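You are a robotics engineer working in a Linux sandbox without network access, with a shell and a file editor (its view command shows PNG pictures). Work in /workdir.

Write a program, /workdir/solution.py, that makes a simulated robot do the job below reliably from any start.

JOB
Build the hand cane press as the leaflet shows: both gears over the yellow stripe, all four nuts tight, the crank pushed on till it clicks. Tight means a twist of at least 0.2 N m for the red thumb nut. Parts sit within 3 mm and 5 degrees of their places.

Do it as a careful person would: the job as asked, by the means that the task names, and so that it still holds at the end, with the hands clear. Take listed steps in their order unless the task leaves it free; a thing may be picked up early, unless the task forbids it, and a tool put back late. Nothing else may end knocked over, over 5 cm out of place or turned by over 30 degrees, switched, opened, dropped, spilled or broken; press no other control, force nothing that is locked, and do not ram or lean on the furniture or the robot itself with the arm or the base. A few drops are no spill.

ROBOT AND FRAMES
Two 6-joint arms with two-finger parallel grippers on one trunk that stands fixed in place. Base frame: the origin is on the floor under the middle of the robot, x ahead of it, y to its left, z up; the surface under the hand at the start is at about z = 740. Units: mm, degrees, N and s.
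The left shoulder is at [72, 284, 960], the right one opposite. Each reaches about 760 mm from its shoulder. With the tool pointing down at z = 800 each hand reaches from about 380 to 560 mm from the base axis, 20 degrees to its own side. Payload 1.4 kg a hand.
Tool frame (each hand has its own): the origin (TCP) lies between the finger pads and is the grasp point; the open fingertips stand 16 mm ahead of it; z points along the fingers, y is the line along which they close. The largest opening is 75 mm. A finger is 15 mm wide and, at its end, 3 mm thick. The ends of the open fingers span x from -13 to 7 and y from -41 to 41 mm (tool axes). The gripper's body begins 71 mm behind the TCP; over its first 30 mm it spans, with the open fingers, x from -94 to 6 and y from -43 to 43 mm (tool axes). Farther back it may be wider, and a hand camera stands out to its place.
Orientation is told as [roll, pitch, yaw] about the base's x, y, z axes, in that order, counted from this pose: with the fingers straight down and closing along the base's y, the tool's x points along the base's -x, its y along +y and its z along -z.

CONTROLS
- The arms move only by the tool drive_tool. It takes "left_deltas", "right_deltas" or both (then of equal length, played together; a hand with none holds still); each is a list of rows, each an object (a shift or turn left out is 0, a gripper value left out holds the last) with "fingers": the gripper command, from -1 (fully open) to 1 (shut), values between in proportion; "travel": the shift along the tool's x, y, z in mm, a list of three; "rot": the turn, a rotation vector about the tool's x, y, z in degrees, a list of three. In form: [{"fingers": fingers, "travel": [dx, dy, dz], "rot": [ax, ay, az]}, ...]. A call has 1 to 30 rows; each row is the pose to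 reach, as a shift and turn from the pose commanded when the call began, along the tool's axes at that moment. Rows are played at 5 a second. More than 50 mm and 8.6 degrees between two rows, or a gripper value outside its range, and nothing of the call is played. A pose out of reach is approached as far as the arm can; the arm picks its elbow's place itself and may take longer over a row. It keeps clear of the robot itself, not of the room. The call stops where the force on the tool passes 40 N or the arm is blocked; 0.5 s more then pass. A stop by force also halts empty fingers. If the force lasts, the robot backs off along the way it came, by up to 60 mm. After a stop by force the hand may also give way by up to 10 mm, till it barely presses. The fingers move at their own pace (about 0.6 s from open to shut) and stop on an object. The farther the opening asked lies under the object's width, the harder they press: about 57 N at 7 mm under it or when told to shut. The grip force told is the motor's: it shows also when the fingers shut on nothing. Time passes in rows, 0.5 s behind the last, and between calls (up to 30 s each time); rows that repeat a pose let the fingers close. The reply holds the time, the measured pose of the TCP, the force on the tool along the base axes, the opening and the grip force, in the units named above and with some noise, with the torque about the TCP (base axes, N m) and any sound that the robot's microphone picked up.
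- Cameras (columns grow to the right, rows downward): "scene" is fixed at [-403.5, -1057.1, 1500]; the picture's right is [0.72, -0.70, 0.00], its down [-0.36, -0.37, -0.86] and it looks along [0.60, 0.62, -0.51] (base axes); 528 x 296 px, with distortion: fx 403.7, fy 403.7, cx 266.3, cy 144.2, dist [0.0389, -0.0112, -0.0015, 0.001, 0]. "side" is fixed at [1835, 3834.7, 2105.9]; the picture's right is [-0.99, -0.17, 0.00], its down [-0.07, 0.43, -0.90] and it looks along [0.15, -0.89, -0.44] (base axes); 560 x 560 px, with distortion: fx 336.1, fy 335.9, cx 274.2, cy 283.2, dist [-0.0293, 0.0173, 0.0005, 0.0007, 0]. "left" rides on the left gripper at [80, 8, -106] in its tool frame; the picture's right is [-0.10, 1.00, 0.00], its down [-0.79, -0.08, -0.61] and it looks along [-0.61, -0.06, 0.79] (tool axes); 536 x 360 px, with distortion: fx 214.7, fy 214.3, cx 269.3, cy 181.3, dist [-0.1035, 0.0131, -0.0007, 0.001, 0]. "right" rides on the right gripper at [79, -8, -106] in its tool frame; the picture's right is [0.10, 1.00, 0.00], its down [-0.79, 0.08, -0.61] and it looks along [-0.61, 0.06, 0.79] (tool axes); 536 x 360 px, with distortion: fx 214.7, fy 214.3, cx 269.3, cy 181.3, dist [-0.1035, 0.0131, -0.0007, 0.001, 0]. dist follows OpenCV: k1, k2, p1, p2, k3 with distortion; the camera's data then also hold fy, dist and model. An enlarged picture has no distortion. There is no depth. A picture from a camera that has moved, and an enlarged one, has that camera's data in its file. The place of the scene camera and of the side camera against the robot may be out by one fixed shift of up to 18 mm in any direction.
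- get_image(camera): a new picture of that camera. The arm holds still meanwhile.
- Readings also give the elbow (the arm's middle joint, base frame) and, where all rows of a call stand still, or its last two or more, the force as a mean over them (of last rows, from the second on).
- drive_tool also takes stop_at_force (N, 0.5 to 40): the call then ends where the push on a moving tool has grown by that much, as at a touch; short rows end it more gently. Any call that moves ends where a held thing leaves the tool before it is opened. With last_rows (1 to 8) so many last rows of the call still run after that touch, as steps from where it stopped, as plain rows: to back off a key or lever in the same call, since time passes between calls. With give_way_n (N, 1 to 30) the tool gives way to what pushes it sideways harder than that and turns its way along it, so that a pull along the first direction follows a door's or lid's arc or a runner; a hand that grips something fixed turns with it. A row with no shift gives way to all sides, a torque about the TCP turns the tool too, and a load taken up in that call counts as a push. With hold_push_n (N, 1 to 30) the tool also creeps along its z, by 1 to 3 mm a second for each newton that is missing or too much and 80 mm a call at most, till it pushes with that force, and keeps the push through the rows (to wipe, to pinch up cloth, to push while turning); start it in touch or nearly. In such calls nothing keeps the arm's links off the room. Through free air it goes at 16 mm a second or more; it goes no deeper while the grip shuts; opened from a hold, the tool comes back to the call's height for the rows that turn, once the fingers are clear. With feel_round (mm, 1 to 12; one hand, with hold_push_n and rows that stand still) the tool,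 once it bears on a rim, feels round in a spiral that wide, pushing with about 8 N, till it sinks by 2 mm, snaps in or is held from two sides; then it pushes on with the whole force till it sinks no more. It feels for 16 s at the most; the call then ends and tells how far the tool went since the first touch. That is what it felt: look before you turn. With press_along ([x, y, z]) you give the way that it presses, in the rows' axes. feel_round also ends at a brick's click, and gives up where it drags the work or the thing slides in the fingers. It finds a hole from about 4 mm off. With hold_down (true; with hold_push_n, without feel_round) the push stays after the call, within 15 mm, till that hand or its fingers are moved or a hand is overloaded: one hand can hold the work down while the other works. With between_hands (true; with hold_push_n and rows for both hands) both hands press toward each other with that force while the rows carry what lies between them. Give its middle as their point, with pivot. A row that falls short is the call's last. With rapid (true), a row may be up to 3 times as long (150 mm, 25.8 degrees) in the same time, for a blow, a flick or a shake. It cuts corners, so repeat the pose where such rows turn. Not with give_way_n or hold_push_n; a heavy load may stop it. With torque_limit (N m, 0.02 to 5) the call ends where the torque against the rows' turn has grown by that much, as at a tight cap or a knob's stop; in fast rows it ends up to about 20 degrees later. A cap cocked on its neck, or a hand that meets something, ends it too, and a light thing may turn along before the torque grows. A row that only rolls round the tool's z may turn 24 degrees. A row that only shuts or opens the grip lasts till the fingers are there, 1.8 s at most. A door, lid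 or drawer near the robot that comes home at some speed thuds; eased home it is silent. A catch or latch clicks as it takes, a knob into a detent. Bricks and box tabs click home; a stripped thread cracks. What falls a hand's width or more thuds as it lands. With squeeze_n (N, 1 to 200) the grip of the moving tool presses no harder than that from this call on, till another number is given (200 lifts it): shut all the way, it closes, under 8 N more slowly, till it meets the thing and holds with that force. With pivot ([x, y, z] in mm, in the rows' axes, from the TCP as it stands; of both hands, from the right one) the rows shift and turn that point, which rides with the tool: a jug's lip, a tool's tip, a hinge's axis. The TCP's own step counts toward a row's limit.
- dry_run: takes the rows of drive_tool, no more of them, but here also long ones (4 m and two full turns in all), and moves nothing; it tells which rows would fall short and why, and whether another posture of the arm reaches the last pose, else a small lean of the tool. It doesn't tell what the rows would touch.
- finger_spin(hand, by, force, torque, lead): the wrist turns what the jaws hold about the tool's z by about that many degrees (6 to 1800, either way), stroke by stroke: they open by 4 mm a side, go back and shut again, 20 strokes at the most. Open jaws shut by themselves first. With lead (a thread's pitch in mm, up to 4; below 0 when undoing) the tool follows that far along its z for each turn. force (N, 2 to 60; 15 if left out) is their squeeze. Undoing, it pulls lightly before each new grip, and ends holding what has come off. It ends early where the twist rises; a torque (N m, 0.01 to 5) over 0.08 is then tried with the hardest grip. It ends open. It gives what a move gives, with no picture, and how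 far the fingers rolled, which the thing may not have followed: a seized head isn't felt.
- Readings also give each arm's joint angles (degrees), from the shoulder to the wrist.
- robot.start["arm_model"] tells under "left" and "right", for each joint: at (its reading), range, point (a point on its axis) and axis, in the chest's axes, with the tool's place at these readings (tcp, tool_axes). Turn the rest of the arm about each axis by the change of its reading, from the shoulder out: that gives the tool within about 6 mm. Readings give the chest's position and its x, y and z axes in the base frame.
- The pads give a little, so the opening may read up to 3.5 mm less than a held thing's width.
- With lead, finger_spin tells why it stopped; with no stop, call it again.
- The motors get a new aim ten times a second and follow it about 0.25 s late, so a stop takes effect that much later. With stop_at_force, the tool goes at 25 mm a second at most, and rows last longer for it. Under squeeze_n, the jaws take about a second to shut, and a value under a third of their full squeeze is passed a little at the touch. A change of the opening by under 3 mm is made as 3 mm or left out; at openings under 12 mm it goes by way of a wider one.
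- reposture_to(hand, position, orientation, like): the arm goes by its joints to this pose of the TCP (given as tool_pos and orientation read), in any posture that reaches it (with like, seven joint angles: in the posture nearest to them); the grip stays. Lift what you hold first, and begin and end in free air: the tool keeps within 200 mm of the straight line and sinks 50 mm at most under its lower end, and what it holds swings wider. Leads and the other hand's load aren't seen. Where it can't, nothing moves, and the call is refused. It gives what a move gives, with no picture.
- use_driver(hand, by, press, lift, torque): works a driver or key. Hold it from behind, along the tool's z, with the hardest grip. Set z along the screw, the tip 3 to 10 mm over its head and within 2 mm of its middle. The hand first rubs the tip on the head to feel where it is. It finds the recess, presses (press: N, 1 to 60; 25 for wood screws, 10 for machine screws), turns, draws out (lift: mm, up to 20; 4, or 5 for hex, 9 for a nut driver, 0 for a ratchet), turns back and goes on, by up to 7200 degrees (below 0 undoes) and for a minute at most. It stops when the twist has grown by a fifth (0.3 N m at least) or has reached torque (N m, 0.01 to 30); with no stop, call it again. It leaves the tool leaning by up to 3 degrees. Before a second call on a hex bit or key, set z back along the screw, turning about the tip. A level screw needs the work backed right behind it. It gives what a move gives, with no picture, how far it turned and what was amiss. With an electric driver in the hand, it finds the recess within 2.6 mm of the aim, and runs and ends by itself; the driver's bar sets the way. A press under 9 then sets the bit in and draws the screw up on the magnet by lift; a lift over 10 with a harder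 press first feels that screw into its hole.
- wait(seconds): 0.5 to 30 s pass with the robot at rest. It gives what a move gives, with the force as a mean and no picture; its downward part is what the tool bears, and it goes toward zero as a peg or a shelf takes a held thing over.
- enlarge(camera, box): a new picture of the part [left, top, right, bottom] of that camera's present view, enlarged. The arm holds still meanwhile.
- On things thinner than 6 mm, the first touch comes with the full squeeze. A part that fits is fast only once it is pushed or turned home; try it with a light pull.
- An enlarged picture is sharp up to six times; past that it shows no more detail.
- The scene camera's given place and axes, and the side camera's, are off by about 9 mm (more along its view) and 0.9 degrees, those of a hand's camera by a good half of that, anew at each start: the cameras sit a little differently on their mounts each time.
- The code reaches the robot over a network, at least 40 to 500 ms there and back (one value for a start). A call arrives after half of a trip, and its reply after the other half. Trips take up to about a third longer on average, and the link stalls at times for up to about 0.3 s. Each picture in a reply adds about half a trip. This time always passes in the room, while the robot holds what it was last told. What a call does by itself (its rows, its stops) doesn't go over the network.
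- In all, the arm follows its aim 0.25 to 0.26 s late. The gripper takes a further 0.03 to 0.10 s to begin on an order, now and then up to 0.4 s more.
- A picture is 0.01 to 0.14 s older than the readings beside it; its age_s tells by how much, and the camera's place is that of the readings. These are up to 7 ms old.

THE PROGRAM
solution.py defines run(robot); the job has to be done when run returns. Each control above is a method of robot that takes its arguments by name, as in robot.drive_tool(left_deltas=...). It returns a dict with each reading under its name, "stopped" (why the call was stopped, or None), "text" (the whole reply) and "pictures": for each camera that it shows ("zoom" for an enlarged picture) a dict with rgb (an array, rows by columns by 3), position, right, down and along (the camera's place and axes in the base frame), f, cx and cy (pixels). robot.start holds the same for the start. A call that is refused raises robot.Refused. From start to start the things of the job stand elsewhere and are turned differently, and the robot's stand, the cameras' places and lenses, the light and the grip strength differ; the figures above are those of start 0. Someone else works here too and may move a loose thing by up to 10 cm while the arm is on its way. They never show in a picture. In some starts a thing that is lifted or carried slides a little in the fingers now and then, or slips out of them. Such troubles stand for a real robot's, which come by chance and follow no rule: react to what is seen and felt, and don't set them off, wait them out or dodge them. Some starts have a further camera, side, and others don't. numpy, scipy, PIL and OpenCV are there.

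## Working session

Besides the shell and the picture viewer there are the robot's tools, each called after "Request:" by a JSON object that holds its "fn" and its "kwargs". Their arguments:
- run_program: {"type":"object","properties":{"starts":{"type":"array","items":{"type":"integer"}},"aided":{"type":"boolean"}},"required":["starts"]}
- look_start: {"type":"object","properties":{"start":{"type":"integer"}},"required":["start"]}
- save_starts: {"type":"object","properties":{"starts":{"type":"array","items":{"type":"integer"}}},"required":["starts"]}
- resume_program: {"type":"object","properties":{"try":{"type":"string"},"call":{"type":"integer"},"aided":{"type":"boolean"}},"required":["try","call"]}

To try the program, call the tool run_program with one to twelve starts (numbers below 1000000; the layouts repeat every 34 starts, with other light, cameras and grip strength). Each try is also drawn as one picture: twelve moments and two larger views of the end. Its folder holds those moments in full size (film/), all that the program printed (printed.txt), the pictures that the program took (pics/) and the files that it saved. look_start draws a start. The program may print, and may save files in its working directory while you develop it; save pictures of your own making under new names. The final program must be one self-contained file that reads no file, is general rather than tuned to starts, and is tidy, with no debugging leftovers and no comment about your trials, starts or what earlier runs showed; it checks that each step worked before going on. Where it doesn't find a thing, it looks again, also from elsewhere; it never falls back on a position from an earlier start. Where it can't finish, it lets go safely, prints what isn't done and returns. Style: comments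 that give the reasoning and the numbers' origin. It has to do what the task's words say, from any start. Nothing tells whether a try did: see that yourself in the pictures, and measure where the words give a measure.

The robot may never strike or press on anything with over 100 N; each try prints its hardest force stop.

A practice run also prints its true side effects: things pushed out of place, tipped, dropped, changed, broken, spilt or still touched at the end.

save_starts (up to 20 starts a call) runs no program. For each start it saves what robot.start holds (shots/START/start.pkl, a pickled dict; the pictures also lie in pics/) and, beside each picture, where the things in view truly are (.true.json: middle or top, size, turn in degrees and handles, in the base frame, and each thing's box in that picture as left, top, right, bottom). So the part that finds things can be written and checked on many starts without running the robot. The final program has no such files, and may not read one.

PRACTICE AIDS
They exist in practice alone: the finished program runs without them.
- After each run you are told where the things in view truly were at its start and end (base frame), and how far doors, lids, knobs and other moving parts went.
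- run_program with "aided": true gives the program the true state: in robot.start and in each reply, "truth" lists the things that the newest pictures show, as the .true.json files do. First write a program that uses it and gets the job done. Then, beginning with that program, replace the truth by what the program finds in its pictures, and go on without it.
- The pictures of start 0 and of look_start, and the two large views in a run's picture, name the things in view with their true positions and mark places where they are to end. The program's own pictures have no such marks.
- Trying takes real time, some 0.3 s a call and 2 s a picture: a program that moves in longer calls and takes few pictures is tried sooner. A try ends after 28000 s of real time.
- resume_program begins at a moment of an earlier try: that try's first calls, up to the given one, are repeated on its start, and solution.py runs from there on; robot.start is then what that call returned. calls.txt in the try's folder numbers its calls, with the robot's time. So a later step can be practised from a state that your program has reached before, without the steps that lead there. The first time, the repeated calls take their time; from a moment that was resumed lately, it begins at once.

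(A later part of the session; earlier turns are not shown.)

```bash
cd /workdir && cat src/75_find.py src/90_bench.py
```

```text
# ----------------------------------------------------------------------------
# Recognising parts in a picture
# ----------------------------------------------------------------------------
FAIR_FIT, GOOD_FIT = 0.62, 0.78      # outline likenesses: a wrong fit stays under the first; above the second it can't be bettered


def smoothness(picture, kind, skin):
    """Lowers the likeness of a part of plain steel on a striped patch: a roller's flutes offer edges to any model."""
    if not kind.shape.shiny:
        return 1.0
    u = picture.project(skin)[0][None]
    level = sample(picture.rgb, u) + 25
    return 1 - 0.4 * ramp(np.median(np.hypot(norm(sample(picture.gx, u) / level), norm(sample(picture.gy, u) / level))), 0.08, 0.14)


def likeness(picture, kind, T, screens=()):
    """How well the picture bears out a part at pose T, from 0 to 1, and the share of it that is in view."""
    edges = Edges(picture, kind.shape, T, 3, kind.colour, screens)
    seen = kind.shape.seen_skin(apply(inv(T), picture.eye), 150)
    skin = apply(T, kind.shape.skin[seen[kind.shape.coloured(seen, T[2, :3])]])
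    skin = skin[picture.shows(skin, screens)]
    if edges.count < 20 or len(skin) < 10:
        return 0.0, 0.0
    met = (edges.weight * np.exp(-0.5 * (edges.offset / 1.2) ** 2)).sum(1)
    met = met / (met + 0.1)
    tint = sample(picture.colour(kind.colour), picture.project(skin)[0][None]).mean()
    rim = edges.outline / (edges.outline.sum() + 1)
    around = sample(picture.colour(kind.colour), (edges.u + 5 * edges.n)[None])[0] @ rim
    score = (met.mean() + met @ rim) / 2 * (0.4 + 0.6 * tint) * (1 - 0.3 * ramp(around, 0.25, 0.6))
    return score * smoothness(picture, kind, skin), edges.share


def outline_likeness(picture, kind, T, screens=()):
    """As likeness, for a close look at a part that is expected there: glare or shade may spoil much of its colour."""
    edges = Edges(picture, kind.shape, T, 4, None, screens)
    skin = apply(T, kind.shape.skin[kind.shape.seen_skin(apply(inv(T), picture.eye), 150)])
    skin = skin[picture.shows(skin, screens)]
    if edges.outline.sum() < 15 or edges.count < 20 or len(skin) < 10:
        return 0.0, 0.0
    # The models are true to about 0.45 mm.
    met = (edges.weight * np.exp(-0.5 * (edges.offset / max(1.2, 0.45 * picture.scale(T[:3, 3]))) ** 2)).sum(1)
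    met = met / (met + 0.1)
    tint = sample(picture.colour(kind.colour), picture.project(skin)[0][None]).mean()
    score = (met.mean() + met[edges.outline].mean()) / 2 * (1.2 if kind in ROLLERS else 1)      # teeth make a ragged outline
    return score * ramp(tint, -0.25, 0.35) * smoothness(picture, kind, skin), edges.share


def refine(picture, kind, T, stiffness, mm, screens=(), belief=None):
    """Fits a part whose edges may lie so many mm off in the picture."""
    per_mm = picture.scale(apply(T, kind.shape.middle))
    reaches = np.geomspace(max(mm * per_mm, 4), 3, 3 + (mm * per_mm > 12)).astype(int)
    T = fit(picture, kind.shape, T, stiffness, reaches, kind.colour, screens, belief, 200)[0]
    if kind is NUT and per_mm > 3:      # from near, its ribs show; glare often hides the red of its top
        return max([fit(picture, kind.shape, T @ turn('z', a), stiffness, (8, 5, 3, 3), None, screens) for a in (0, 10, -10)],
                   key=lambda found: found[1])[0]
    return T


def best_fit(picture, kind, starts, stiffness, mm, screens=()):
    """The best (outline likeness, share in view, pose) that these starting poses lead to, by colour or without it."""
    found = []
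    for T in starts:
        per_mm = picture.scale(apply(T, kind.shape.middle))
        plain = fit(picture, kind.shape, T, stiffness, np.geomspace(max(mm * per_mm, 4), 3, 4).astype(int), None, screens, None, 200)[0]
        for other in (refine(picture, kind, T, stiffness, mm, screens), plain):
            found.append((*outline_likeness(picture, kind, other, screens), other))
    return max(found, key=lambda entry: entry[0])


def recognise(picture, kind, pixel, screens=()):
    """The best (likeness, pose) for a part of this kind that lies on the table at about this pixel."""
    shape, best = kind.shape, (0.0, None)
    foot = TABLE_Z + BOARD + (CRADLE if kind in ROLLERS else -2)      # rollers lie in cradles; a few parts are off the boards
    for leaning in (False, True)[:1 + kind.leans]:
        turns = kind.any_way() if leaning else kind.flat
        middles = turns @ shape.middle
        poses = np.tile(np.eye(4), (len(turns), 1, 1))
        poses[:, :3, :3] = turns
        poses[:, :3, 3] = picture.on_level(np.tile(pixel, (len(turns), 1)), foot - kind.lowest(turns) + middles[:, 2]) - middles
        for T in guesses(picture, shape, kind.colour, poses, 0.5, 8 if leaning else 4, 0.08):
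            T[:3, 3] += (picture.eye - T[:3, 3]) * (foot - kind.lowest(T[:3, :3]) - T[2, 3]) / (picture.eye - T[:3, 3])[2]
            T = refine(picture, kind, T, springs((10, 10, 3), 10 if leaning else (0.6, 0.6, 10)), 0.1 * shape.radius + 2, screens)
            score, share = likeness(picture, kind, T, screens)
            # Most parts lie flat and the right way up; a part that is mostly hidden proves little.
            score *= min(1, 0.1 + share) * (1 - 0.04 * leaning - 0.08 * ramp((T @ kind.twins)[:, 2, 2].max(), 0.7, -0.5))
            score *= 1 - 0.5 * ramp(abs(T[2, 3] + kind.lowest(T[:3, :3]) - foot), 10, 25)
            if score > best[0]:
                best = (score, T)
        if best[0] > kind.sure + 0.05 or best[0] < 0.25:
            break
    return best


def outline_mask(picture, shape, T):
    mask = np.zeros(picture.size[::-1], np.uint8)
    for piece in shape.pieces:
        u, depth = picture.project(apply(T, piece))
        if depth.min() > 20:
            cv2.fillConvexPoly(mask, cv2.convexHull(np.clip(u, -5000, 5000).round().astype(np.int32)), 1)
    spare = int(np.clip(4 * picture.f / picture.project(apply(T, shape.middle))[1], 1, 20))      # 4 mm
    return cv2.dilate(mask, np.ones((2 * spare + 1,) * 2)) > 0


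def spots(picture, kind, zone, most):
    """Pixels in the zone (a mask) round which there is enough of the kind's colour to be such a part."""
    scale = 0.25
    tint = picture.shrunk(picture.colour(kind.colour) * zone, scale)
    rows, columns = np.indices(tint.shape)
    pixels = (np.dstack([columns, rows]) + 0.5) / scale - 0.5
    per_mm = scale * picture.f / picture.project(picture.on_level(pixels, TABLE_Z + 20))[1]
    sides = np.sort(np.ptp(kind.shape.corners, axis=0))
    sigma = 0.5 * kind.shape.radius * np.median(per_mm)
    # The colour's area within a Gaussian window, against that of the part's smallest face.
    area = cv2.GaussianBlur(tint / per_mm ** 2, (0, 0), sigma, borderType=cv2.BORDER_CONSTANT) * 2 * np.pi * sigma ** 2
    found = []
    while len(found) < most and area.max() > 0.3 * sides[0] * sides[1]:
        at = np.unravel_index(area.argmax(), area.shape)
        found.append(pixels[at])
        area[np.hypot(rows - at[0], columns - at[1]) < 0.7 * np.sqrt(sides[1] * sides[2]) * per_mm[at]] = 0
    return found


class Part:
    def __init__(self, kind, T):
        self.kind, self.pose, self.fitted = kind, T, False
        self.rise = 0.0      # how much higher than that it showed in the last close look, by the arm's errors

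    @property
    def middle(self):
        return apply(self.pose, self.kind.shape.middle)

    def overlaps(self, other):
        """Whether the two would fill the same room, so that one of them is a mistake."""
        small, large = sorted((self, other), key=lambda part: part.kind.shape.radius)
        points = apply(inv(large.pose) @ small.pose, small.kind.shape.skin[::5])
        return np.mean(large.kind.shape.distance(points) < 3) > 0.3


class Ground:
    """The table top and the two boards as convex outlines in the base's x and y, from their colours."""
    CELL = 3.0

    def __init__(self, pictures, bench):
        self.bench = bench
        cells = np.stack(np.meshgrid(np.arange(-570, 570, self.CELL), np.arange(-390, 240, self.CELL), [BOARD / 2]), -1)[:, :, 0]
        self.cells = apply(bench, cells)
        votes = np.zeros((3,) + cells.shape[:2])
        for picture in pictures:
            u, depth = picture.project(self.cells)
            hidden = np.any([outline_mask(picture, shape, T) for shape, T, _ in picture.screens + [(FRAME, bench, 0)]], axis=0)
            weight = picture.inside(u) * (1 - sample(hidden.astype(np.float32), u)) * (300 / np.maximum(depth, 150)) ** 4
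            votes += weight * np.array([np.ones_like(weight), *[sample(picture.colour(c), u) for c in ('wood', 'board')]])
        seen, wood, board = votes
        board = self.patches(board > 0.5 * seen + 0.01, 5)
        self.boards = [self.rectangle(self.cells[half]) for half in (board & (cells[..., 0] < 0), board & (cells[..., 0] > 0))
                       if half.sum() * self.CELL ** 2 > 100 ** 2]
        self.table = cv2.convexHull(self.cells[board | self.patches(wood > 0.5 * seen + 0.01, 11)][:, :2].astype(np.float32))[:, 0]

    def patches(self, mask, thinnest):
        """A mask without streaks under so many cells wide, and without patches under 60 mm square."""
        mask = cv2.morphologyEx(mask.astype(np.uint8), cv2.MORPH_CLOSE, np.ones((3, 3)))
        labels, stats = cv2.connectedComponentsWithStats(cv2.morphologyEx(mask, cv2.MORPH_OPEN, np.ones((thinnest,) * 2)))[1:3]
        return (labels > 0) & (stats[:, 4] * self.CELL ** 2 > 60 ** 2)[labels]

    @staticmethod
    def rectangle(points):
        """The rectangle round the points along whose sides most of them lie; parts may hide its corners."""
        turns = rot('z', np.arange(0, 90, 0.5))[:, :2, :2]
        turned = points[::3, :2] @ turns
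        low, high = turned.min(1), turned.max(1)
        k = ((turned < low[:, None] + 10) | (turned > high[:, None] - 10)).sum((1, 2)).argmax()
        return np.array([low[k], (high[k, 0], low[k, 1]), high[k], (low[k, 0], high[k, 1])]) @ turns[k].T

    @staticmethod
    def within(outline, points):
        """How far points lie inside a convex outline, in mm."""
        inward = unit((np.roll(outline, -1, axis=0) - outline) @ [[0, 1], [-1, 0]])
        inward *= np.sign(np.sum((outline.mean(0) - outline) * inward, axis=1))[:, None]
        return (points[..., :2] @ inward.T - np.sum(outline * inward, axis=1)).min(-1)

    def on_board(self, points):
        return np.max([self.within(b, points) for b in self.boards] + [np.full(points.shape[:-1], -1e3)], axis=0)

    def height(self, points):
        """The level of what lies beneath; a board's edge is known to a few mm only."""
        return TABLE_Z + BOARD * ramp(self.on_board(points), -5, -1)

    def beyond(self, points):
        """How far points lie behind the far edge of the nearer board, where the leaflet and the wall begin."""
        local = apply(inv(self.bench), points)
        ends = [apply(inv(self.bench), np.c_[b, np.zeros(4)]) for b in self.boards]
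        far = [max([e[:, 1].max() for e in ends if s * e[:, 0].mean() > 0] + [80]) for s in (-1, 1)]
        return local[..., 1] - np.where(local[..., 0] < -150, far[0], far[1])

    def zone(self, picture):
        """The pixels in which a part that lies on the table could show."""
        points = picture.on_level(np.dstack(np.indices(picture.size[::-1])[::-1]), TABLE_Z + 15)
        return (self.within(self.table, points) > -15) & (self.beyond(points) < 12)


def long_end(pictures, T):
    """How much steel shows where only the long roller has a shaft; the two are alike otherwise."""
    steel = [0.5]
    for picture in pictures:
        if picture.shows(apply(T, [(-50, 0, 0), (100, 0, 0)])).all():
            end = apply(refine(picture, SHORT, T, springs(5, 2), 6), [(x, 0, 0) for x in range(84, 101, 2)])
            steel.append(sample(picture.colour(SHORT.colour), picture.project(end)[0][None]).mean())
    return np.mean(steel)


def find_parts(pictures, ground, press, known):
    """Looks for all parts that are not among the known ones; returns those found."""
    zones, screens, parts = [ground.zone(picture) for picture in pictures], [], list(known)

    def explain(shape, T):
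        screens.append((shape, T, 1.0))
        for picture, zone in zip(pictures, zones):
            zone &= ~outline_mask(picture, shape, T)

    for picture, zone in zip(pictures, zones):
        for shape, T, _ in picture.screens:
            zone &= ~outline_mask(picture, shape, T)
    for shape, T in [(FRAME, press)] + [(part.kind.shape, part.pose) for part in known]:
        explain(shape, T)

    def possible(part):
        return (ground.within(ground.table, part.middle) > -8 and ground.beyond(part.middle) < 5
                and not any(part.overlaps(other) for other in parts))

    # First the sure matches of all kinds, so that no weak one takes the spot of another kind's part.
    tried = {kind: [] for kind in SOUGHT}
    for doubt, kind in itertools.product((0, 0.1, 0.2), SOUGHT):
        for _ in range(SOUGHT[kind] - sum(kind is (SHORT if part.kind is LONG else part.kind) for part in parts)):
            # Spots far from a picture's border go first: there the whole part shows.
            places = [(picture, u) for picture, zone in zip(pictures, zones) for u in spots(picture, kind, zone, 4)]
            places.sort(key=lambda place: -np.minimum(place[1], place[0].size - place[1]).min() / place[0].f)
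            for picture, u in places:
                if not any(other is picture and norm(spot - u) < 12 for _, _, other, spot in tried[kind]):
                    score, T = recognise(picture, kind, u, screens)
                    tried[kind].append((score, Part(kind, T), picture, u))
                    if score > kind.sure and possible(Part(kind, T)):
                        break
            fits = [entry for entry in tried[kind] if entry[0] > kind.sure - doubt and possible(entry[1])]
            if not fits:
                break
            parts.append(max(fits, key=lambda entry: entry[0])[1])
            explain(kind.shape, parts[-1].pose)
    rollers = [part for part in parts[len(known):] if part.kind is SHORT]
    if rollers and not any(part.kind is LONG for part in known):
        ends = [long_end(pictures, part.pose) for part in rollers]
        if max(ends) > 0.5 or sum(part.kind is SHORT for part in parts) == 2:
            rollers[np.argmax(ends)].kind = LONG
    return parts[len(known):]


# ----------------------------------------------------------------------------
# Getting about, and getting to know the bench
# ----------------------------------------------------------------------------
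class Unfinished(Exception):
    """A step could not be done."""


def folded(side, yaw):
    """A posture with the hand drawn in, high above the table; yaw counts outward."""
    return np.array([yaw * side, -8, 92, 78, 0, 0.0])


def seek_frame(picture, point):
    """The best (pose, score) for the press frame, turned any way, along the line of sight to a point."""
    poses = np.array([pose(picture.eye + k * (point - picture.eye) - 50 * UP, rot('z', a))
                      for a in range(-180, 180, 6) for k in np.geomspace(0.75, 1.33, 9)])
    fits = [fit(picture, FRAME, T, springs(30, 6), (24, 16, 10, 6), 'green', most=200)
            for T in guesses(picture, FRAME, 'green', poses, 0.5, 10, 0.04)]
    T = max(fits, key=lambda found: found[1])[0]
    return max([fit(picture, FRAME, T @ twin, springs(30, 6), (10, 6, 4), 'green')[:2] for twin in HALF_TURN],
               key=lambda found: found[1])


class Bench:
    """Both hands, and what they have seen."""
    FRAME_MET = 0.55      # share of the frame's edges that a true fit meets

    def __init__(self, robot):
        self.robot, self.hands = robot, {side: Hand(robot, name) for name, side in SIDES.items()}
        self.hands[1].mate, self.hands[-1].mate = self.hands[-1], self.hands[1]
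        self.world = World(self.hands)
        self.stands, self.sightings = [], []      # where the frame has stood; (hand, readings, stand, frame in the camera)

    # -- getting about -------------------------------------------------------
    def travel(self, hand, q, opening=None):
        """To posture q, over the lowest arch that is clear; the other hand gets out of the way first."""
        other = hand.mate
        if np.abs(other.q - folded(other.side, 20)).max() > 6:
            self.arch(other, folded(other.side, 20))
        return self.arch(hand, q, opening) or self.arch(hand, q, opening)

    def arch(self, hand, q, opening=None):
        start, world, best = hand.q, self.world, (-np.inf, None)
        level = max(wrist_point(start)[1], wrist_point(q)[1])
        load = None if hand.part is None else apply(hand.held, hand.part.kind.shape.skin[::4])
        for height in [-np.inf, level] + [h for h in (130, 180, 230, 280, 330, 380) if h > level + 20]:
            corners = [start, raised(start, height), raised((start + q) / 2, height), raised(q, height), q]
            legs = [np.linspace(a, b, int(np.abs(b - a).max() / 2) + 2)[1:] for a, b in zip(corners, corners[1:])
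                    if np.abs(b - a).max() > 0.1] or [q[None]]
            path = np.vstack(legs)
            tools = forward(hand.side, path)
            if world.ground is None:
                clear, spare = np.full(len(path), np.inf), min(height - 200, 0)      # with the wrist this high the hand clears the press
            else:
                # The arm trails its aim and cuts corners, so away from the ends it needs more room.
                way = np.cumsum(norm(np.diff(np.vstack([hand.tool[:3, 3], tools[:, :3, 3]]), axis=0)))
                clear = world.clearance(hand.side, tools, max(hand.opening, opening or 0), world.solids(hand.part), load, 16)
                spare = (clear - np.minimum(0.25 * np.minimum(way, way[-1] - way) - 3, 22)).min()
            if spare > best[0] + 1:
                # Close to anything it goes by short rows, some 70 mm a second, so that a touch is a light one.
                rows = np.convolve(clear < 14, np.ones(3))[1:-1] > 0
                rows[np.cumsum([len(leg) for leg in legs]) - 1] = True
                best = (spare, [start, *path[rows]])
            if spare >= 0:
                break
        hand.bias *= 0.5      # it holds for one posture only
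        return hand.play(best[1][1:-1] + [q + DEADBAND * np.sign(q - best[1][-2])], opening)

    def viewpoint(self, hand, point, distance, heading, dip, roll=0, off=16):
        """The posture nearest to looking at a point from so far along this heading and dip, or None.

        The point then shows off degrees from the tool's z, where the fingers don't hide it.
        """
        a, e, d = [v.ravel() for v in np.meshgrid(np.arange(-100, 101, 10), np.arange(15, 86, 5),
                                                  distance * np.array([0.8, 1, 1.2, 1.45, 1.75]))]
        aim = rot('z', a) @ rot('y', e)
        tools = np.tile(np.eye(4), (len(a), 1, 1))
        tools[:, :3, :3] = aim @ rot('x', roll) @ rot('y', off - 90) @ TOOL_DOWN
        tools[:, :3, 3] = point - d[:, None] * aim[..., 0] - tools[:, :3, :3] @ hand.mount[:3, 3]
        q = joints(hand.side, tools)
        ends = np.array([(0, 45, 16), (0, -45, 16), *box((0, -94), (-65, 65), [-58]), (95, 0, -106), (-44, 0, -200)])
        ends = ends @ tools[:, :3, :3].transpose(0, 2, 1) + tools[:, None, :3, 3]
        local, bench = apply(inv(self.world.press), ends), apply(inv(self.stands[0]), ends)
        over_press = (np.abs(local[..., 0]) < 170) & (np.abs(local[..., 1]) < 150)
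        # High over the loose parts and higher over the press; short of the leaflet, the trunk and the other arm.
        free = ((ends[..., 2] > TABLE_Z + np.where(over_press, 235, 140)) & (bench[..., 1] < 40) & (ends[..., 0] > 185)).all(1)
        free &= (hand.slack(tools) > 8) & (tools[:, 1, 3] * hand.side > -120)
        cost = np.where(free, ((a - heading) / 25) ** 2 + ((e - dip) / 10) ** 2 + (np.log(d / distance) / 0.15) ** 2, np.inf)
        return q[cost.argmin()] if free.any() else None

    # -- the frame as a gauge for the arms -------------------------------------
    def sight_frame(self, hand, picture, T, score):
        """Notes a sighting; then fits the arms' joint offsets and the frame's stands to all sightings."""
        if score < self.FRAME_MET:
            return False
        if not self.stands:
            self.stands.append(T)
        self.sightings.append((hand.side, hand.read_q, len(self.stands) - 1, inv(picture.camera) @ T))

        def unpack(p):
            return {1: p[:6], -1: p[6:12]}, [pose((x, y, TABLE_Z), rot('z', a)) for x, y, a in p[12:].reshape(-1, 3)]

        def misfit(p):
            offsets, stands = unpack(p)
            # A sighting is good to about 1.5 mm and 0.3 degrees; the offsets are some 2 degrees.
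            return np.concatenate([gap(stands[k], forward(side, q + offsets[side] + sag(q)) @ self.hands[side].mount @ C)
                                   / np.repeat((1.5, 0.3), 3) for side, q, k, C in self.sightings] + [p[:12] / 2])

        start = np.concatenate([self.hands[1].offsets, self.hands[-1].offsets] +
                               [(*S[:2, 3], np.degrees(np.arctan2(S[1, 0], S[0, 0]))) for S in self.stands])
        offsets, self.stands = unpack(least_squares(misfit, start, loss='soft_l1', f_scale=2).x)
        for side, offset in offsets.items():
            self.hands[side].offsets = offset
        self.world.press = self.stands[-1]
        return True

    def fit_frame(self, picture, T, mm, reaches):
        """The frame's pose in a picture, expected within so many mm of T, and the share of its edges that were met."""
        screens = [(p.kind.shape, T @ p.pose, 1.0) for p in self.world.parts if p.fitted]
        return fit(picture, FRAME, T, springs(mm, mm / 5), reaches, 'green', screens, most=700)[:2]

    def view_frame(self, hand, turned, dip, roll):
        """Sights the frame from the front, turned by so many degrees toward the hand's own side."""
        press = self.world.press
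        middle, front = apply(press, 70 * UP), np.degrees(np.arctan2(press[1, 1], press[0, 1]))
        q = self.viewpoint(hand, middle, 300, front - turned * hand.side, dip, roll, 22)
        if q is None or not self.travel(hand, q, WIDEST):
            return False
        picture = hand.look(apply(press, FRAME.probes), 25)
        T = guesses(picture, FRAME, 'green', press[None], 0.4, 1, 0.04)[0]
        T, score = self.fit_frame(picture, self.fit_frame(picture, T, 30, (24, 16, 10))[0], 30, (6, 4))
        return self.sight_frame(hand, picture, T, score) or self.sight_frame(hand, picture, *seek_frame(picture, middle))

    def get_bearings(self):
        hands = list(self.hands.values())
        for hand in hands:
            hand.resync()
        drive_both(hands, [[folded(hand.side, -15)] for hand in hands], (WIDEST, WIDEST))
        for hand in hands:
            hand.find_mount()
        for yaw, hand in itertools.product((-15, -40, 10), hands):
            if self.stands:
                break
            self.travel(hand, folded(hand.side, yaw))
            picture = hand.look()
            stats, middles = cv2.connectedComponentsWithStats((picture.colour('green') > 0.5).astype(np.uint8))[2:]
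            points = picture.on_level(middles[1:], TABLE_Z + 50)
            areas = stats[1:, 4] * (norm(points[:, :2]) < 950) * (points[:, 0] > 150)      # within the arms' reach
            for k in np.argsort(-areas)[:2]:
                if areas[k] > 100 and not self.stands:
                    close = hand.look(points[k], 160)
                    self.sight_frame(hand, close, *seek_frame(close, points[k]))
        if not self.stands:
            raise Unfinished('the press frame was not found')
        for hand in hands[::-1]:
            # Views that differ in every joint, so that each offset shows.
            seen = [self.view_frame(hand, *view) for view in ((0, 30, 0), (20, 50, 60), (35, 55, -60), (70, 35, 0), (20, 65, 0))]
            if not any(seen):
                raise Unfinished(f'the {hand.name} camera could not make out the press frame')

    # -- the loose parts -------------------------------------------------------
    def overview(self, hand, point, turned=0, distance=310, margin=160):
        """A picture of the table round a point, or None if the hand can't get a view of it."""
        toward = point - shoulder(hand.side)
        q = self.viewpoint(hand, point, distance, np.degrees(np.arctan2(toward[1], toward[0])) + turned, 65, 0, 14)
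        return hand.look(point, margin) if q is not None and self.travel(hand, q, WIDEST) else None

    def balance(self, hand, picture):
        """Sets a camera's gains by the table top in front of the frame."""
        points = apply(self.stands[0], box(range(-60, 61, 10), range(-200, -94, 10), [0]))
        points = points[picture.shows(points)]
        if len(points) > 20:
            shade = np.median(sample(picture.rgb, picture.project(points)[0][None])[0], axis=0)
            # A saturated channel tells nothing; green is the last to get there but blue.
            hand.gains[:] = TABLE_RGB / shade if shade.max() < 240 else TABLE_RGB[1] / shade[1]

    def tour(self, turned=0, distance=310):
        pictures = []
        for side, hand in self.hands.items():
            for x, y in ((50, -170), (200, -160), (360, -160), (360, 10), (200, 10)):
                picture = self.overview(hand, apply(self.stands[0], (-side * x, y, BOARD)), turned * side, distance)
                if picture is not None:
                    pictures.append(picture)
                    if x < 100 and len(self.stands) == 1:
                        self.balance(hand, picture)
        return pictures

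    def note_parts(self, pictures):
        """Adds to the world the missing parts that the pictures show."""
        world = self.world
        known = [Part(p.kind, world.press @ p.pose if p.fitted else p.pose) for p in world.parts]
        found = find_parts(pictures, world.ground, world.press, known)
        for part in found:
            part.pose = shift(z=-world.hovering(part.kind, part.pose)) @ part.pose
            if part.kind in ROLLERS:
                world.fixtures.append((CRADLES, part.pose))
        world.parts += found
        return found

    def survey(self):
        pictures = self.tour()
        self.world.ground = Ground(pictures, self.stands[0])
        self.note_parts(pictures)
        if len(self.world.parts) < sum(SOUGHT.values()):
            self.note_parts(self.tour(25, 260))
```

```bash
cd /workdir && cat src/80_grips.py src/40_models.py; cat tools/boss_test.py
```

```text
# ----------------------------------------------------------------------------
# The room that a hand takes up, the grips on each kind of part, and the parts' places
# ----------------------------------------------------------------------------
PLAY = 5.0        # room between each open finger and the part
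AMPLE = 8.0       # more clearance than this makes no difference


def hand_samples():
    """Points on one finger, and on the rest of the hand, each with the margin it needs as a fourth column."""
    tip = prism('z', [16], [(-6, 0), (6, 0), (6, 3), (-6, 3)])      # the fingertips stand 16 mm ahead of the TCP
    first, *others = finger_pieces(0)
    end, root = Shape([np.vstack([tip, first]), others[0]], pitch=4), Shape(others[1:], pitch=9)
    finger = [np.vstack([s.points[s.sharp], s.skin]) for s in (end, root)]
    finger = np.vstack([np.c_[p, np.full(len(p), margin)] for p, margin in zip(finger, (0.5, 1.5))])
    body = Shape([box((-91, 4), (-40, 40), (-98, -70))], pitch=9)
    rack = box(np.linspace(-91, 3, 12), np.linspace(-36, 36, 9), [-69])      # close enough together to meet a stud
    rest = [(np.vstack([body.points, body.skin, rack]), 5), (lathe('z', [(z, 22) for z in range(-110, -200, -15)], (-44, 0), 10), 12),
            (np.linspace((-20, 0, -124), (80, 0, -116), 12), 8), ([(86, y, -114) for y in (-8, 8)], 14)]      # wrist, camera
    return finger, np.vstack([np.c_[p, np.full(len(p), margin)] for p, margin in rest])


FINGER_SAMPLES, BODY_SAMPLES = hand_samples()
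HAND_SAMPLES = np.vstack([FINGER_SAMPLES, FINGER_SAMPLES * (1, -1, 1, 1), BODY_SAMPLES]).astype(np.float32)
HAND_OPENS = np.repeat(np.float32([0.5, -0.5, 0]), [len(FINGER_SAMPLES), len(FINGER_SAMPLES), len(BODY_SAMPLES)])
# A few of its outermost points, for a quick test against the table.
HAND_CORNERS = np.insert(np.vstack([prism('y', (-5, 5), [(7, 17), (-7, 17), (-15.5, 4), (96, -114)]),
                                    box((-96, 8), (-44, 44), (-102, -66))]), 3, 1, axis=1)


def hand_points(tools, openings):
    tools = np.asarray(tools, np.float32)
    points = HAND_SAMPLES[:, :3] @ tools[:, :3, :3].transpose(0, 2, 1) + tools[:, None, :3, 3]
    return points + (np.float32(openings).reshape(-1, 1) * HAND_OPENS)[..., None] * tools[:, None, :3, 1]


def room(points, margins, solids):
    """For each row of points, the least distance to the solids less the points' margins, at most AMPLE."""
    out = np.full(len(points), AMPLE)
    reach = AMPLE + margins
    for shape, T in solids:
        corners = apply(T, shape.probes)
        rows, columns = np.nonzero(points[..., 2] - reach < corners[:, 2].max())
        near = points[rows, columns]
        for k in (0, 1):
            keep = np.abs(near[:, k] - corners[:, k].mean()) < np.ptp(corners[:, k]) / 2 + reach[columns]
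            rows, columns, near = rows[keep], columns[keep], near[keep]
        for i in range(0, len(rows), 20000):
            part = slice(i, i + 20000)
            np.minimum.at(out, rows[part], shape.distance(apply(inv(T), near[part])) - margins[columns[part]])
    return out


def pinches(point, across, down, width, angles, backs, cost=0.0):
    """Grips that close along across, at point. The fingers point along down, turned about across by each
    of the angles; the TCP stays so many mm (backs) short of the point. Each is (tool pose, width, cost)."""
    for a, (rank, back), side in itertools.product(angles, enumerate(backs), (1, -1)):
        y, z = side * np.array(across), from_rotvec(np.array(across) * a) @ down
        yield pose(point - back * z, np.array([np.cross(y, z), y, z]).T), width, cost + 0.6 * rank


def give_grips(kind, *families):
    """Keeps the grips that differ and in which only the pads touch the part. kind.grips[i, j] is grip i on twin j."""
    tools, widths, costs = [np.array(a) for a in zip(*itertools.chain(*families))]
    free = room(hand_points(tools, widths + 4), HAND_SAMPLES[:, 3], [(kind.shape, np.eye(4))]) > 0
    kept = []
    for i in np.flatnonzero(free):
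        if not kept or np.abs((kind.twins @ tools[i])[:, None] - tools[kept]).max((2, 3)).min() > 0.01:
            kept.append(i)
    kind.grips, kind.widths, kind.grip_costs = kind.twins @ tools[kept][:, None], widths[kept], costs[kept]


def block_grips(half):
    """Across the faces, as it goes between the posts; or across a flange, to stand it up.

    To tip it over, the hand leans one way for taking it and the other way for setting it down; with
    its body toward the table, it can lean by little more than 35 degrees.
    """
    return (pinches((0, 0, half - 10), X_AXIS, -UP, 25, range(-180, 180, 10), (2, 6, 10, 14)),
            pinches((10.6, 0, half - 13.8), Y_AXIS, -X_AXIS, 40, range(-105, 106, 15), (0, 4), 2),
            *[pinches((9, 0, z), Y_AXIS, -X_AXIS, 40, np.arange(-65, 66, 5), (4, 8), 3) for z in (half - 6, 6 - half)])


def roller_grips():
    """Across the body. The gear draws the centre of weight some 10 mm its way."""
    return [pinches((x, 0, 0), Y_AXIS, -UP, 49, range(-50, 51, 10), (2,), ((x + 10) / 25) ** 2) for x in range(-40, 41, 10)]


for block, half in ((BRASS, 13.8), (WHITE, 26.8), (BLACK, 12.8)):
    give_grips(block, *block_grips(half))
for roller in ROLLERS:
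    give_grips(roller, *roller_grips())
give_grips(NUT, pinches((0, 0, 3), Y_AXIS, -UP, 26, range(-180, 180, 10), (6, 8)))
give_grips(BRIDGE, *[pinches((0, y, 3), X_AXIS, -UP, 22, range(-70, 71, 10), (6, 8.5, 11), y / 10) for y in (0, 15)])
give_grips(FEED, pinches((0, 0, 3), X_AXIS, -UP, 48, range(-70, 71, 10), (5, 7.5)),
           pinches((21, 0, 0), Y_AXIS, -UP, 31, range(-180, 180, 15), (3, 6), 2))
give_grips(PAN, *[pinches((x, 0, 2), Y_AXIS, -UP, 56, range(-50, 51, 10), (5, 8), (x / 35) ** 2) for x in range(0, 45, 4)],
           pinches((53.3, 0, 6), X_AXIS, -UP, 1.1, range(-60, 61, 10), (6, 9), 3))
give_grips(STRAINER, pinches((0, 0, 7), X_AXIS, -UP, 40, range(-60, 61, 10), (8.5, 11)),
           pinches((0, 0, 7), Y_AXIS, -UP, 3, range(-50, 51, 10), (8.5, 11), 1))
give_grips(CRANK, *[pinches((x, 0, 0), rot('x', a) @ Y_AXIS, -X_AXIS, 25, range(-120, 121, 15), [back], x / 3 - 5)
                    for a in range(0, 180, 30) for x, back in ((15, 4), (18, 6), (19, 9))],
           pinches((12, 0, 0), X_AXIS, -UP, 24, range(-150, 151, 15), (3, 6), 3),
           *[pinches((36, 0, -73), a, -X_AXIS, 20, range(-135, 136, 15), (5, 8), 4) for a in (Y_AXIS, UP)])


class Place:
    """Where a part belongs, in press axes. way: the offsets from there along which it comes in, the farthest
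    first; the hand looks and corrects at those listed in stations. drop: how far it may slide down by itself.
    lean: by how many degrees it is tipped about x at each offset, and spin: by how many for good."""

    def __init__(self, kind, where, way, stations, drop=0.0, lean=(), spin=0):
        self.kind, self.pose, self.stations, self.drop = kind, pose(where, rot('x', spin)), stations, drop
        self.way = [pose(np.add(where, offset), rot('x', spin + a)) for offset, a in itertools.zip_longest(way, lean, fillvalue=0)]
        self.part, self.done = None, False


def from_above(kind, where, mouths, drop=0.0):
    """mouths: the heights of its underside at which to look; it starts clear of the studs."""
    foot = where[2] + kind.lowest(np.eye(3))
    return Place(kind, where, [(0, 0, z - foot) for z in (STUD_TOP + 22, *mouths)], range(1, len(mouths) + 1), drop)


def leaflet():
    """The leaflet's steps in their order, each a list of places. The heights stack up from the parts' sizes."""
    sides, mouth = (CHEEK_X, -CHEEK_X), POST_TOP + 6
    return [[Place(PAN, (0, 0, FLOOR_TOP + 13.6), [(0, -85, 156), (0, 0, 152), (0, 0, 75), (0, 0, 14)], [1, 2], 3, (12, 12))],
            [from_above(STRAINER, (0, 0, FLOOR_TOP + 14), (mouth + 4, FLOOR_TOP + 35, FLOOR_TOP + 8), 3)],
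            [from_above(BRASS, (x, 0, WALL_TOP + 15), (mouth,), 60) for x in sides],
            [from_above(SHORT, (0, 0, WALL_TOP + 29.5), (mouth, WALL_TOP + 32), 3)],
            [from_above(WHITE, (x, 0, WALL_TOP + 56), (mouth,), 30) for x in sides],
            [from_above(LONG, (0, 0, WALL_TOP + 83), (mouth, WALL_TOP + 86), 3)],
            [from_above(BLACK, (x, 0, WALL_TOP + 96), (mouth,), 22) for x in sides],
            [from_above(BRIDGE, (x, 0, POST_TOP + 7.5), (STUD_TOP + 5,), 3) for x in sides],
            [from_above(NUT, (x, y, POST_TOP + 22), (STUD_TOP + 4,)) for y in (STUD_Y, -STUD_Y) for x in sides],
            [Place(FEED, (0, PIN_Y, PIER_TOP + 12.5), [(0, -35, 110), (0, -35, 30), (0, -2, 23)], [2], 3)],
            # The roller turns, so one of these will do for the crank; best with its arm hanging down.
            [Place(CRANK, (86, 0, WALL_TOP + 83), [(45, 0, 40), (45, 0, 0), (23, 0, 0)], [2], spin=a) for a in range(-90, 121, 30)]]


# ----------------------------------------------------------------------------
# The kit. Sizes were measured in enlarged pictures of the parts.
# Press axes: origin under the middle of the base, x along the rollers to the
# crank, y away from the feed side, z up. Each part's axes are those of the
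# press when it is in its place, with the origin in its middle.
# ----------------------------------------------------------------------------
TABLE_Z = 740.0
BOARD = 8.0           # thickness of the two boards that the parts lie on
CRADLE = 4.7          # a roller's cradles hold its gear this high above the board
CHEEK_X = 64.0        # middle of a cheek
STUD_Y, STUD_TOP, POST_TOP = 30.0, 181.5, 153.0
PIN_Y, PIN_TOP, PIER_TOP = -59.2, 103.7, 86.9
FLOOR_TOP, WALL_TOP = 14.4, 43.5


def face_circle(axis, place, radius, middle, facing, sides=16):
    return prism(axis, [place], circle(radius, middle, sides)), np.eye(3)['xyz'.index(axis)] * facing


def frame_shape():
    x = (CHEEK_X - 7.7, CHEEK_X + 7.7)
    post = prism('x', x, [(16.3, WALL_TOP), (41.7, WALL_TOP), (41.7, POST_TOP), (20.3, POST_TOP), (16.3, POST_TOP - 4)])
    stud = lathe('z', [(POST_TOP, 3.7), (STUD_TOP - 0.7, 3.7), (STUD_TOP, 3.2)], (CHEEK_X, STUD_Y), 16)
    pin = lathe('z', [(PIER_TOP, 3.7), (PIN_TOP - 3.9, 3.7), (PIN_TOP, 2)], (CHEEK_X, PIN_Y), 16)
    wall = prism('x', x, [(-71.9, FLOOR_TOP), (72.4, FLOOR_TOP), (57.8, WALL_TOP), (-71.9, WALL_TOP)])
    pier = box(x, (-71.9, -41.7), (WALL_TOP, PIER_TOP))
    gusset = prism('x', x, [(41.7, WALL_TOP), (57.8, WALL_TOP), (41.7, 88.9)])
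    cheek = mirrored([post, stud], 'y') + [pin, wall, pier, gusset]
    rails = mirrored([box((-30.4, 30.4), (28.2, 34), (FLOOR_TOP, 16.8))], 'y')
    stripe = prism('z', [FLOOR_TOP], [(-96.2, -75), (-77.6, -75), (-77.6, 75), (-96.2, 75)])
    shape = Shape(mirrored(cheek, 'x') + rails + [box((-99.3, 99.3), (-77.5, 77.5), (2.3, FLOOR_TOP))], [(stripe, UP)], 3.0)
    x, y, z = shape.points.T
    shape.plain = (z < np.where(y < -50, PIER_TOP, POST_TOP) + 0.1) & (x > -75)      # not steel, not the stripe
    return shape


def block_shape(half, saddle_up, saddle_down):
    """A web between the posts with a flange on each face, and half-round saddles for the shafts."""
    a = np.radians([0, 22.5, 45, 67.5, 90])
    ys, depths = [*(7.5 * np.sin(a)), 15.3], [*(7.5 * np.cos(a)), 0]
    slices = [prism('x', (-12.6, 12.6), [(ys[k], z) for k in (i, i + 1) for z in
                                        (half - saddle_up * depths[k], saddle_down * depths[k] - half)])
              for i in range(5)]
    return Shape(mirrored(slices + mirrored([box((8.7, 12.6), (15.3, 19.9), (-half, half))], 'x'), 'y'), pitch=1.0)


def bridge_shape():
    """Its long edges say nothing of where it ends, so the holes get many samples."""
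    holes = [face_circle('z', 6.8 * s, 5, (0, STUD_Y * t), s, 40) for s in (1, -1) for t in (1, -1)]
    return Shape([box((-11, 11), (-43.9, 43.9), (-6.8, 6.8))], holes, 2.2, shiny=True)


def nut_shape():
    """A red body with twelve ribs on a brass boss. Its distance is told from its size, so the ribs count."""
    rib = np.array([(12.2, -3.27), (13.5, 0), (12.2, 3.27)])
    ribs = [prism('z', (-4, 8), np.vstack([rib, -rib])) @ rot('z', a) for a in range(0, 180, 30)]
    shape = Shape(ribs + [lathe('z', [(-8, 7.8), (-4, 7.8)], sides=24)], [face_circle('z', 8 * s, 4.1, (0, 0), s) for s in (1, -1)], 1.0)
    shape.plain = shape.points[:, 2] > -4.1
    shape.sharp &= np.abs(shape.tangents[:, 2]) < 0.5      # the ribs are shaded as if round
    return shape


def feed_shape():
    holes = [face_circle('z', z, 5, (CHEEK_X * t, 0), s) for s, z in ((1, -7.4), (-1, -12)) for t in (1, -1)]
    fins = mirrored([box((18.1, 23.8), (-15.3, 15.3), (-7.4, 11.3))], 'x')
    return Shape([box((-74, 74), (-15.3, 15.3), (-12, -7.4))] + fins, holes, 1.5)


def pan_shape():
    def wall(low, high):
        return np.array([(*p, -13.3) for p in low] + [(*p, 13.3) for p in high])
    side = wall(itertools.product((-52.8, 52.8), (26.2, 27.3)), itertools.product((-54, 54), (27.3, 28.4)))
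    end = wall(itertools.product((51.7, 52.8), (-27.3, 27.3)), itertools.product((52.9, 54), (-28.4, 28.4)))
    return Shape(mirrored([side], 'y') + mirrored([end], 'x') + [box((-52.8, 52.8), (-27.3, 27.3), (-13.3, -12))], pitch=1.5, shiny=True)


def strainer_shape():
    feet = mirrored(mirrored([box((38, 42), (14, 18), (-10.5, -3.5))], 'x'), 'y')
    return Shape([box((-49, 49), (-24, 24), (-3.5, -2)), box((-20, 20), (-1.5, 1.5), (-2, 10.6))] + feet, pitch=1.5)


def roller_shape(end):
    """The gear's teeth and the body's flutes show as smooth outlines of about these radii."""
    return Shape([lathe('x', [(-92, 27.3), (-80, 27.3)], sides=32), lathe('x', [(-50.3, 24.3), (50.3, 24.3)], sides=32),
                  lathe('x', [(-94, 6.7), (end - 1, 6.7), (end, 6)], sides=16)])


def crank_shape():
    """The origin is the mouth of the socket; the arm hangs down."""
    end = (0, -73.3)
    return Shape([lathe('x', [(0, 11.7), (1, 12.7), (23.3, 12.7), (24.3, 11.7)], sides=24),
                  box((1.6, 7.3), (-7.8, 7.8), (end[1], 0)), lathe('x', [(1.3, 10.2), (8.2, 10.2)], end),
                  lathe('x', [(8.2, 7.8), (22, 10.2), (56.2, 10.2), (58.9, 6)], end)],
                 [face_circle('x', 0, 8.4, (0, 0), -1)], 1.5)


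# One finger in tool axes, from its inner face: z, lowest x, highest x, thickness at these two, set-back.
FINGER = np.array([(13.3, -5.1, 6.1, 1.0, 2.5, 0), (3.7, -14.2, 6.2, 1.1, 4.2, 0), (-13.7, -28.4, 6.7, 5.5, 7.2, 0.7),
                   (-32.7, -44.1, 7.2, 12.1, 14.7, 1.8), (-50.7, -64.5, 6.3, 21.5, 23.4, 1.5), (-64.7, -95, 6.9, 25.6, 28, 0.9)])


def finger_pieces(opening):
    cuts = [np.array([(lo, back, z), (hi, back, z), (hi, t_hi, z), (lo, t_lo, z)]) + (0, opening / 2, 0)
            for z, lo, hi, t_lo, t_hi, back in FINGER]
    return [np.vstack(cuts[i:i + 2]) for i in range(len(cuts) - 1)]


import sys; sys.path.insert(0,'/workdir/tools')
from pk import *
def boss(picture,T,screens=()):
    over = T @ shift(z=4) @ turn('x', 180)
    cos = unit(apply(inv(T), picture.eye))[2]
    facing = T if cos < 0 else over
    ring = apply(facing, prism('z', [-8], circle(6.4, (0, 0), 24)))
    ring = ring[picture.shows(ring, screens)]
    if len(ring)<6: return cos,0,0,0,0,0
    u=picture.project(ring)[0][None]
    r,g,b=(sample(picture.rgb,u)[0]*picture.gains+6).T
    return cos,len(ring),sample(picture.colour('brass'),u).mean(),sample(picture.colour('red'),u).mean(),np.median(np.log(r/g)),np.median(np.log(g/b))
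rows=[]
for d in sorted(glob.glob('/workdir/runs/029_start*')):
    L=open(d+'/log.txt').read().split('\n')
    for k,l in enumerate(L):
        w=l.split()
        if len(w)>3 and w[1]=='check_hold' and w[2]!='->':
            f=f'{d}/ov/{int(w[0])+1:04d}.pkl'
            if not os.path.exists(f) or 'best nut' not in L[k+1]: continue
            s=pk(f); T=s['tool']@s['held']
            sc,sh,T=best_fit(s['picture'],NUT,[T],springs((3,.7,3),4,s['tool'][:3,:3]),4)
            rows.append(('H',start(f),num(f),sc,*boss(s['picture'],T)))
        if len(w)>3 and w[1]=='inspect' and w[3].startswith('nut'):
            m=k+1
            while 'inspect ->' not in L[m]: m+=1
            f=f'{d}/ov/{int(L[m].split()[0]):04d}.pkl'
            if not os.path.exists(f) or 'True' not in L[m]: continue
            s=pk(f); p=s['picture']; mid=np.array([float(x) for x in l.split('@[')[1].split(']')[0].split()])
            sc,T=recognise(p,NUT,p.project(mid)[0])
            if T is not None: rows.append(('I',start(f),num(f),sc,*boss(p,T)))
pickle.dump(rows,open('/tmp/boss.pkl','wb'))
print(len(rows))
A=np.array([r[3:] for r in rows])
for r in rows:
    if r[6]>0.08 or r[4]<0.3 : print(r[:3],np.round(r[3:],2).tolist())
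```

```bash
cd /workdir && cat src/10_geom.py; sed -n '/^def springs/,/^def guesses/p' src/50_vision.py; sed -n '/def place_costs/,/def strokes/p' src/85_plan.py
```

```text
# ----------------------------------------------------------------------------
# Rigid motions: 4 x 4 matrices, in mm and degrees
# ----------------------------------------------------------------------------
UP = np.array([0.0, 0.0, 1.0])


def pose(place=(0, 0, 0), axes=None):
    T = np.eye(4)
    T[:3, 3] = place
    if axes is not None:
        T[:3, :3] = axes
    return T


def rot(axis, degrees):
    """Turn matrix about 'x', 'y' or 'z'; an array of angles gives a stack of them."""
    a = np.radians(degrees)
    k = 'xyz'.index(axis)
    i, j = (k + 1) % 3, (k + 2) % 3
    R = np.zeros(np.shape(a) + (3, 3))
    R[..., k, k] = 1
    R[..., i, i] = R[..., j, j] = np.cos(a)
    R[..., j, i] = np.sin(a)
    R[..., i, j] = -np.sin(a)
    return R


def turn(axis, degrees):
    T = np.tile(np.eye(4), np.shape(degrees) + (1, 1))
    T[..., :3, :3] = rot(axis, degrees)
    return T


def shift(x=0.0, y=0.0, z=0.0):
    return pose((x, y, z))


def from_rotvec(w):
    return cv2.Rodrigues(np.radians(np.asarray(w, float)))[0]


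def rotvec(R):
    return Rotation.from_matrix(R).as_rotvec(degrees=True)


def inv(T):
    R = T[:3, :3].T
    return pose(-R @ T[:3, 3], R)


def apply(T, points):
    return np.asarray(points) @ T[:3, :3].T + T[:3, 3]


def norm(v):
    return np.sqrt(np.einsum('...i,...i', v, v))


def unit(v):
    return v / np.maximum(norm(v), 1e-9)[..., None]


def nudge(T, step):
    """T shifted by step[:3] and turned about its own origin by step[3:], both in outer axes."""
    return pose(T[:3, 3] + step[:3], from_rotvec(step[3:]) @ T[:3, :3])


def gap(A, B):
    """The step that nudges A on to B."""
    return np.r_[B[:3, 3] - A[:3, 3], rotvec(B[:3, :3] @ A[:3, :3].T)]


def line(A, B, mm, degrees):
    """Poses from after A up to B, at most mm and degrees apart."""
    step = gap(A, B)
    n = int(max(1, np.ceil(norm(step[:3]) / mm), np.ceil(norm(step[3:]) / degrees)))
    return [nudge(A, step * k / n) for k in range(1, n + 1)]


def angle(a, b):
    return np.degrees(np.arccos(np.clip(np.sum(unit(a) * unit(b), axis=-1), -1, 1)))


def least_turn(a, b):
    """The smallest turn that takes direction a to direction b."""
    return from_rotvec(unit(np.cross(a, b)) * angle(a, b))


def springs(mm, degrees, axes=None):
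    """Stiffness of a belief about a pose that is good to so many mm and degrees along the given axes."""
    K = np.diag(1 / np.r_[np.broadcast_to(mm, 3), np.broadcast_to(degrees, 3)] ** 2.0)
    if axes is None:
        return K
    R = np.kron(np.eye(2), axes)
    return R @ K @ R.T


def fit(picture, shape, T, stiffness, reaches, colour=None, screens=(), belief=None, most=400):
    """Refines pose T. Returns it with the share of its visible edges that were met, and those edges."""
    belief = T if belief is None else belief
    for reach in reaches:
        edges = Edges(picture, shape, T, reach, colour, screens, most)
        if edges.count < 20:
            return T, 0.0, edges
        T = nudge(T, edges.solve(np.geomspace(reach / 2, max(reach / 5, 0.9), 4), stiffness, gap(T, belief)))
    return T, edges.met.mean(), edges


def guesses(picture, shape, colour, poses, window, count, grain=0.1):
    def place_costs(self, side, place, press, hand=None):
        """The cost of each grip for fitting a part, and how far above its place the hand has to let go.

        Given a hand that holds it already, only that grip is judged, and by 3 mm and degrees more kindly.
        """
        kind, solids = place.kind, [(FRAME, press)] + [(p.kind.shape, press @ p.pose) for p in self.parts if p.fitted]
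        grips, widths, grace = (kind.grips, kind.widths, 0) if hand is None else (inv(hand.held)[None, None], np.array([hand.width]), 3)
        corners = [*place.way, place.pose]
        poses = corners[:1] + [T for a, b in zip(corners, corners[1:]) for T in line(a, b, 5 if place.drop > 10 else 15, 5)]
        cost = np.zeros(grips.shape[:2])
        drop, going = np.full(cost.shape, np.inf), np.ones(cost.shape, bool)
        if kind is CRANK:    # it is pushed on by its hub; the farther the wrist is off the shaft's line, the more it bends
            going = (norm(grips[..., 1:3, 3]) < 10 + 2 * grace) & (np.abs(grips[..., 0, 1]) < 0.5)
            cost = (norm((grips @ (-TCP_OFF_AXIS, 0, -HAND, 1))[..., 1:3]) / 60) ** 2 + angle(place.pose[:3, 2], UP) / 15
        for T in poses:
            i, j = np.nonzero(going)
            tools, offset = press @ T @ grips[i, j], T[:3, 3] - place.pose[:3, 3]
            here = strain(self.hands[side].slack(tools) + grace) + np.where(tools[:, 2, 2] < 0.1 + 0.05 * grace, 0, np.inf)
            ok = here < np.inf
            if ok.any():
                here[ok] += tightness(self.clearance(side, tools[ok], widths[i[ok]] + 7, solids) + 0.5 + grace)
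            ok = here < (np.where(norm(offset) < place.drop, 2 + cost[i, j], np.inf) if place.drop > 10 else np.inf)
            going[i, j] = ok
            cost[i[ok], j[ok]], drop[i[ok], j[ok]] = np.maximum(cost[i, j], here)[ok], norm(offset)
        if kind is NUT:      # the camera has to see its top from well above, and held upright it doesn't swivel
            sight_line = unit((grips @ self.hands[side].mount[:, 3])[..., :3])
            cost = cost + 8 * (1 + grips[..., 2, 2]) + (np.maximum(angle(sight_line, UP) - 45, 0) / 12) ** 2
        return np.where(drop <= place.drop + 0.1 + grace, cost + drop / 15, np.inf), drop

    def strokes(self, side, place, grip):
```

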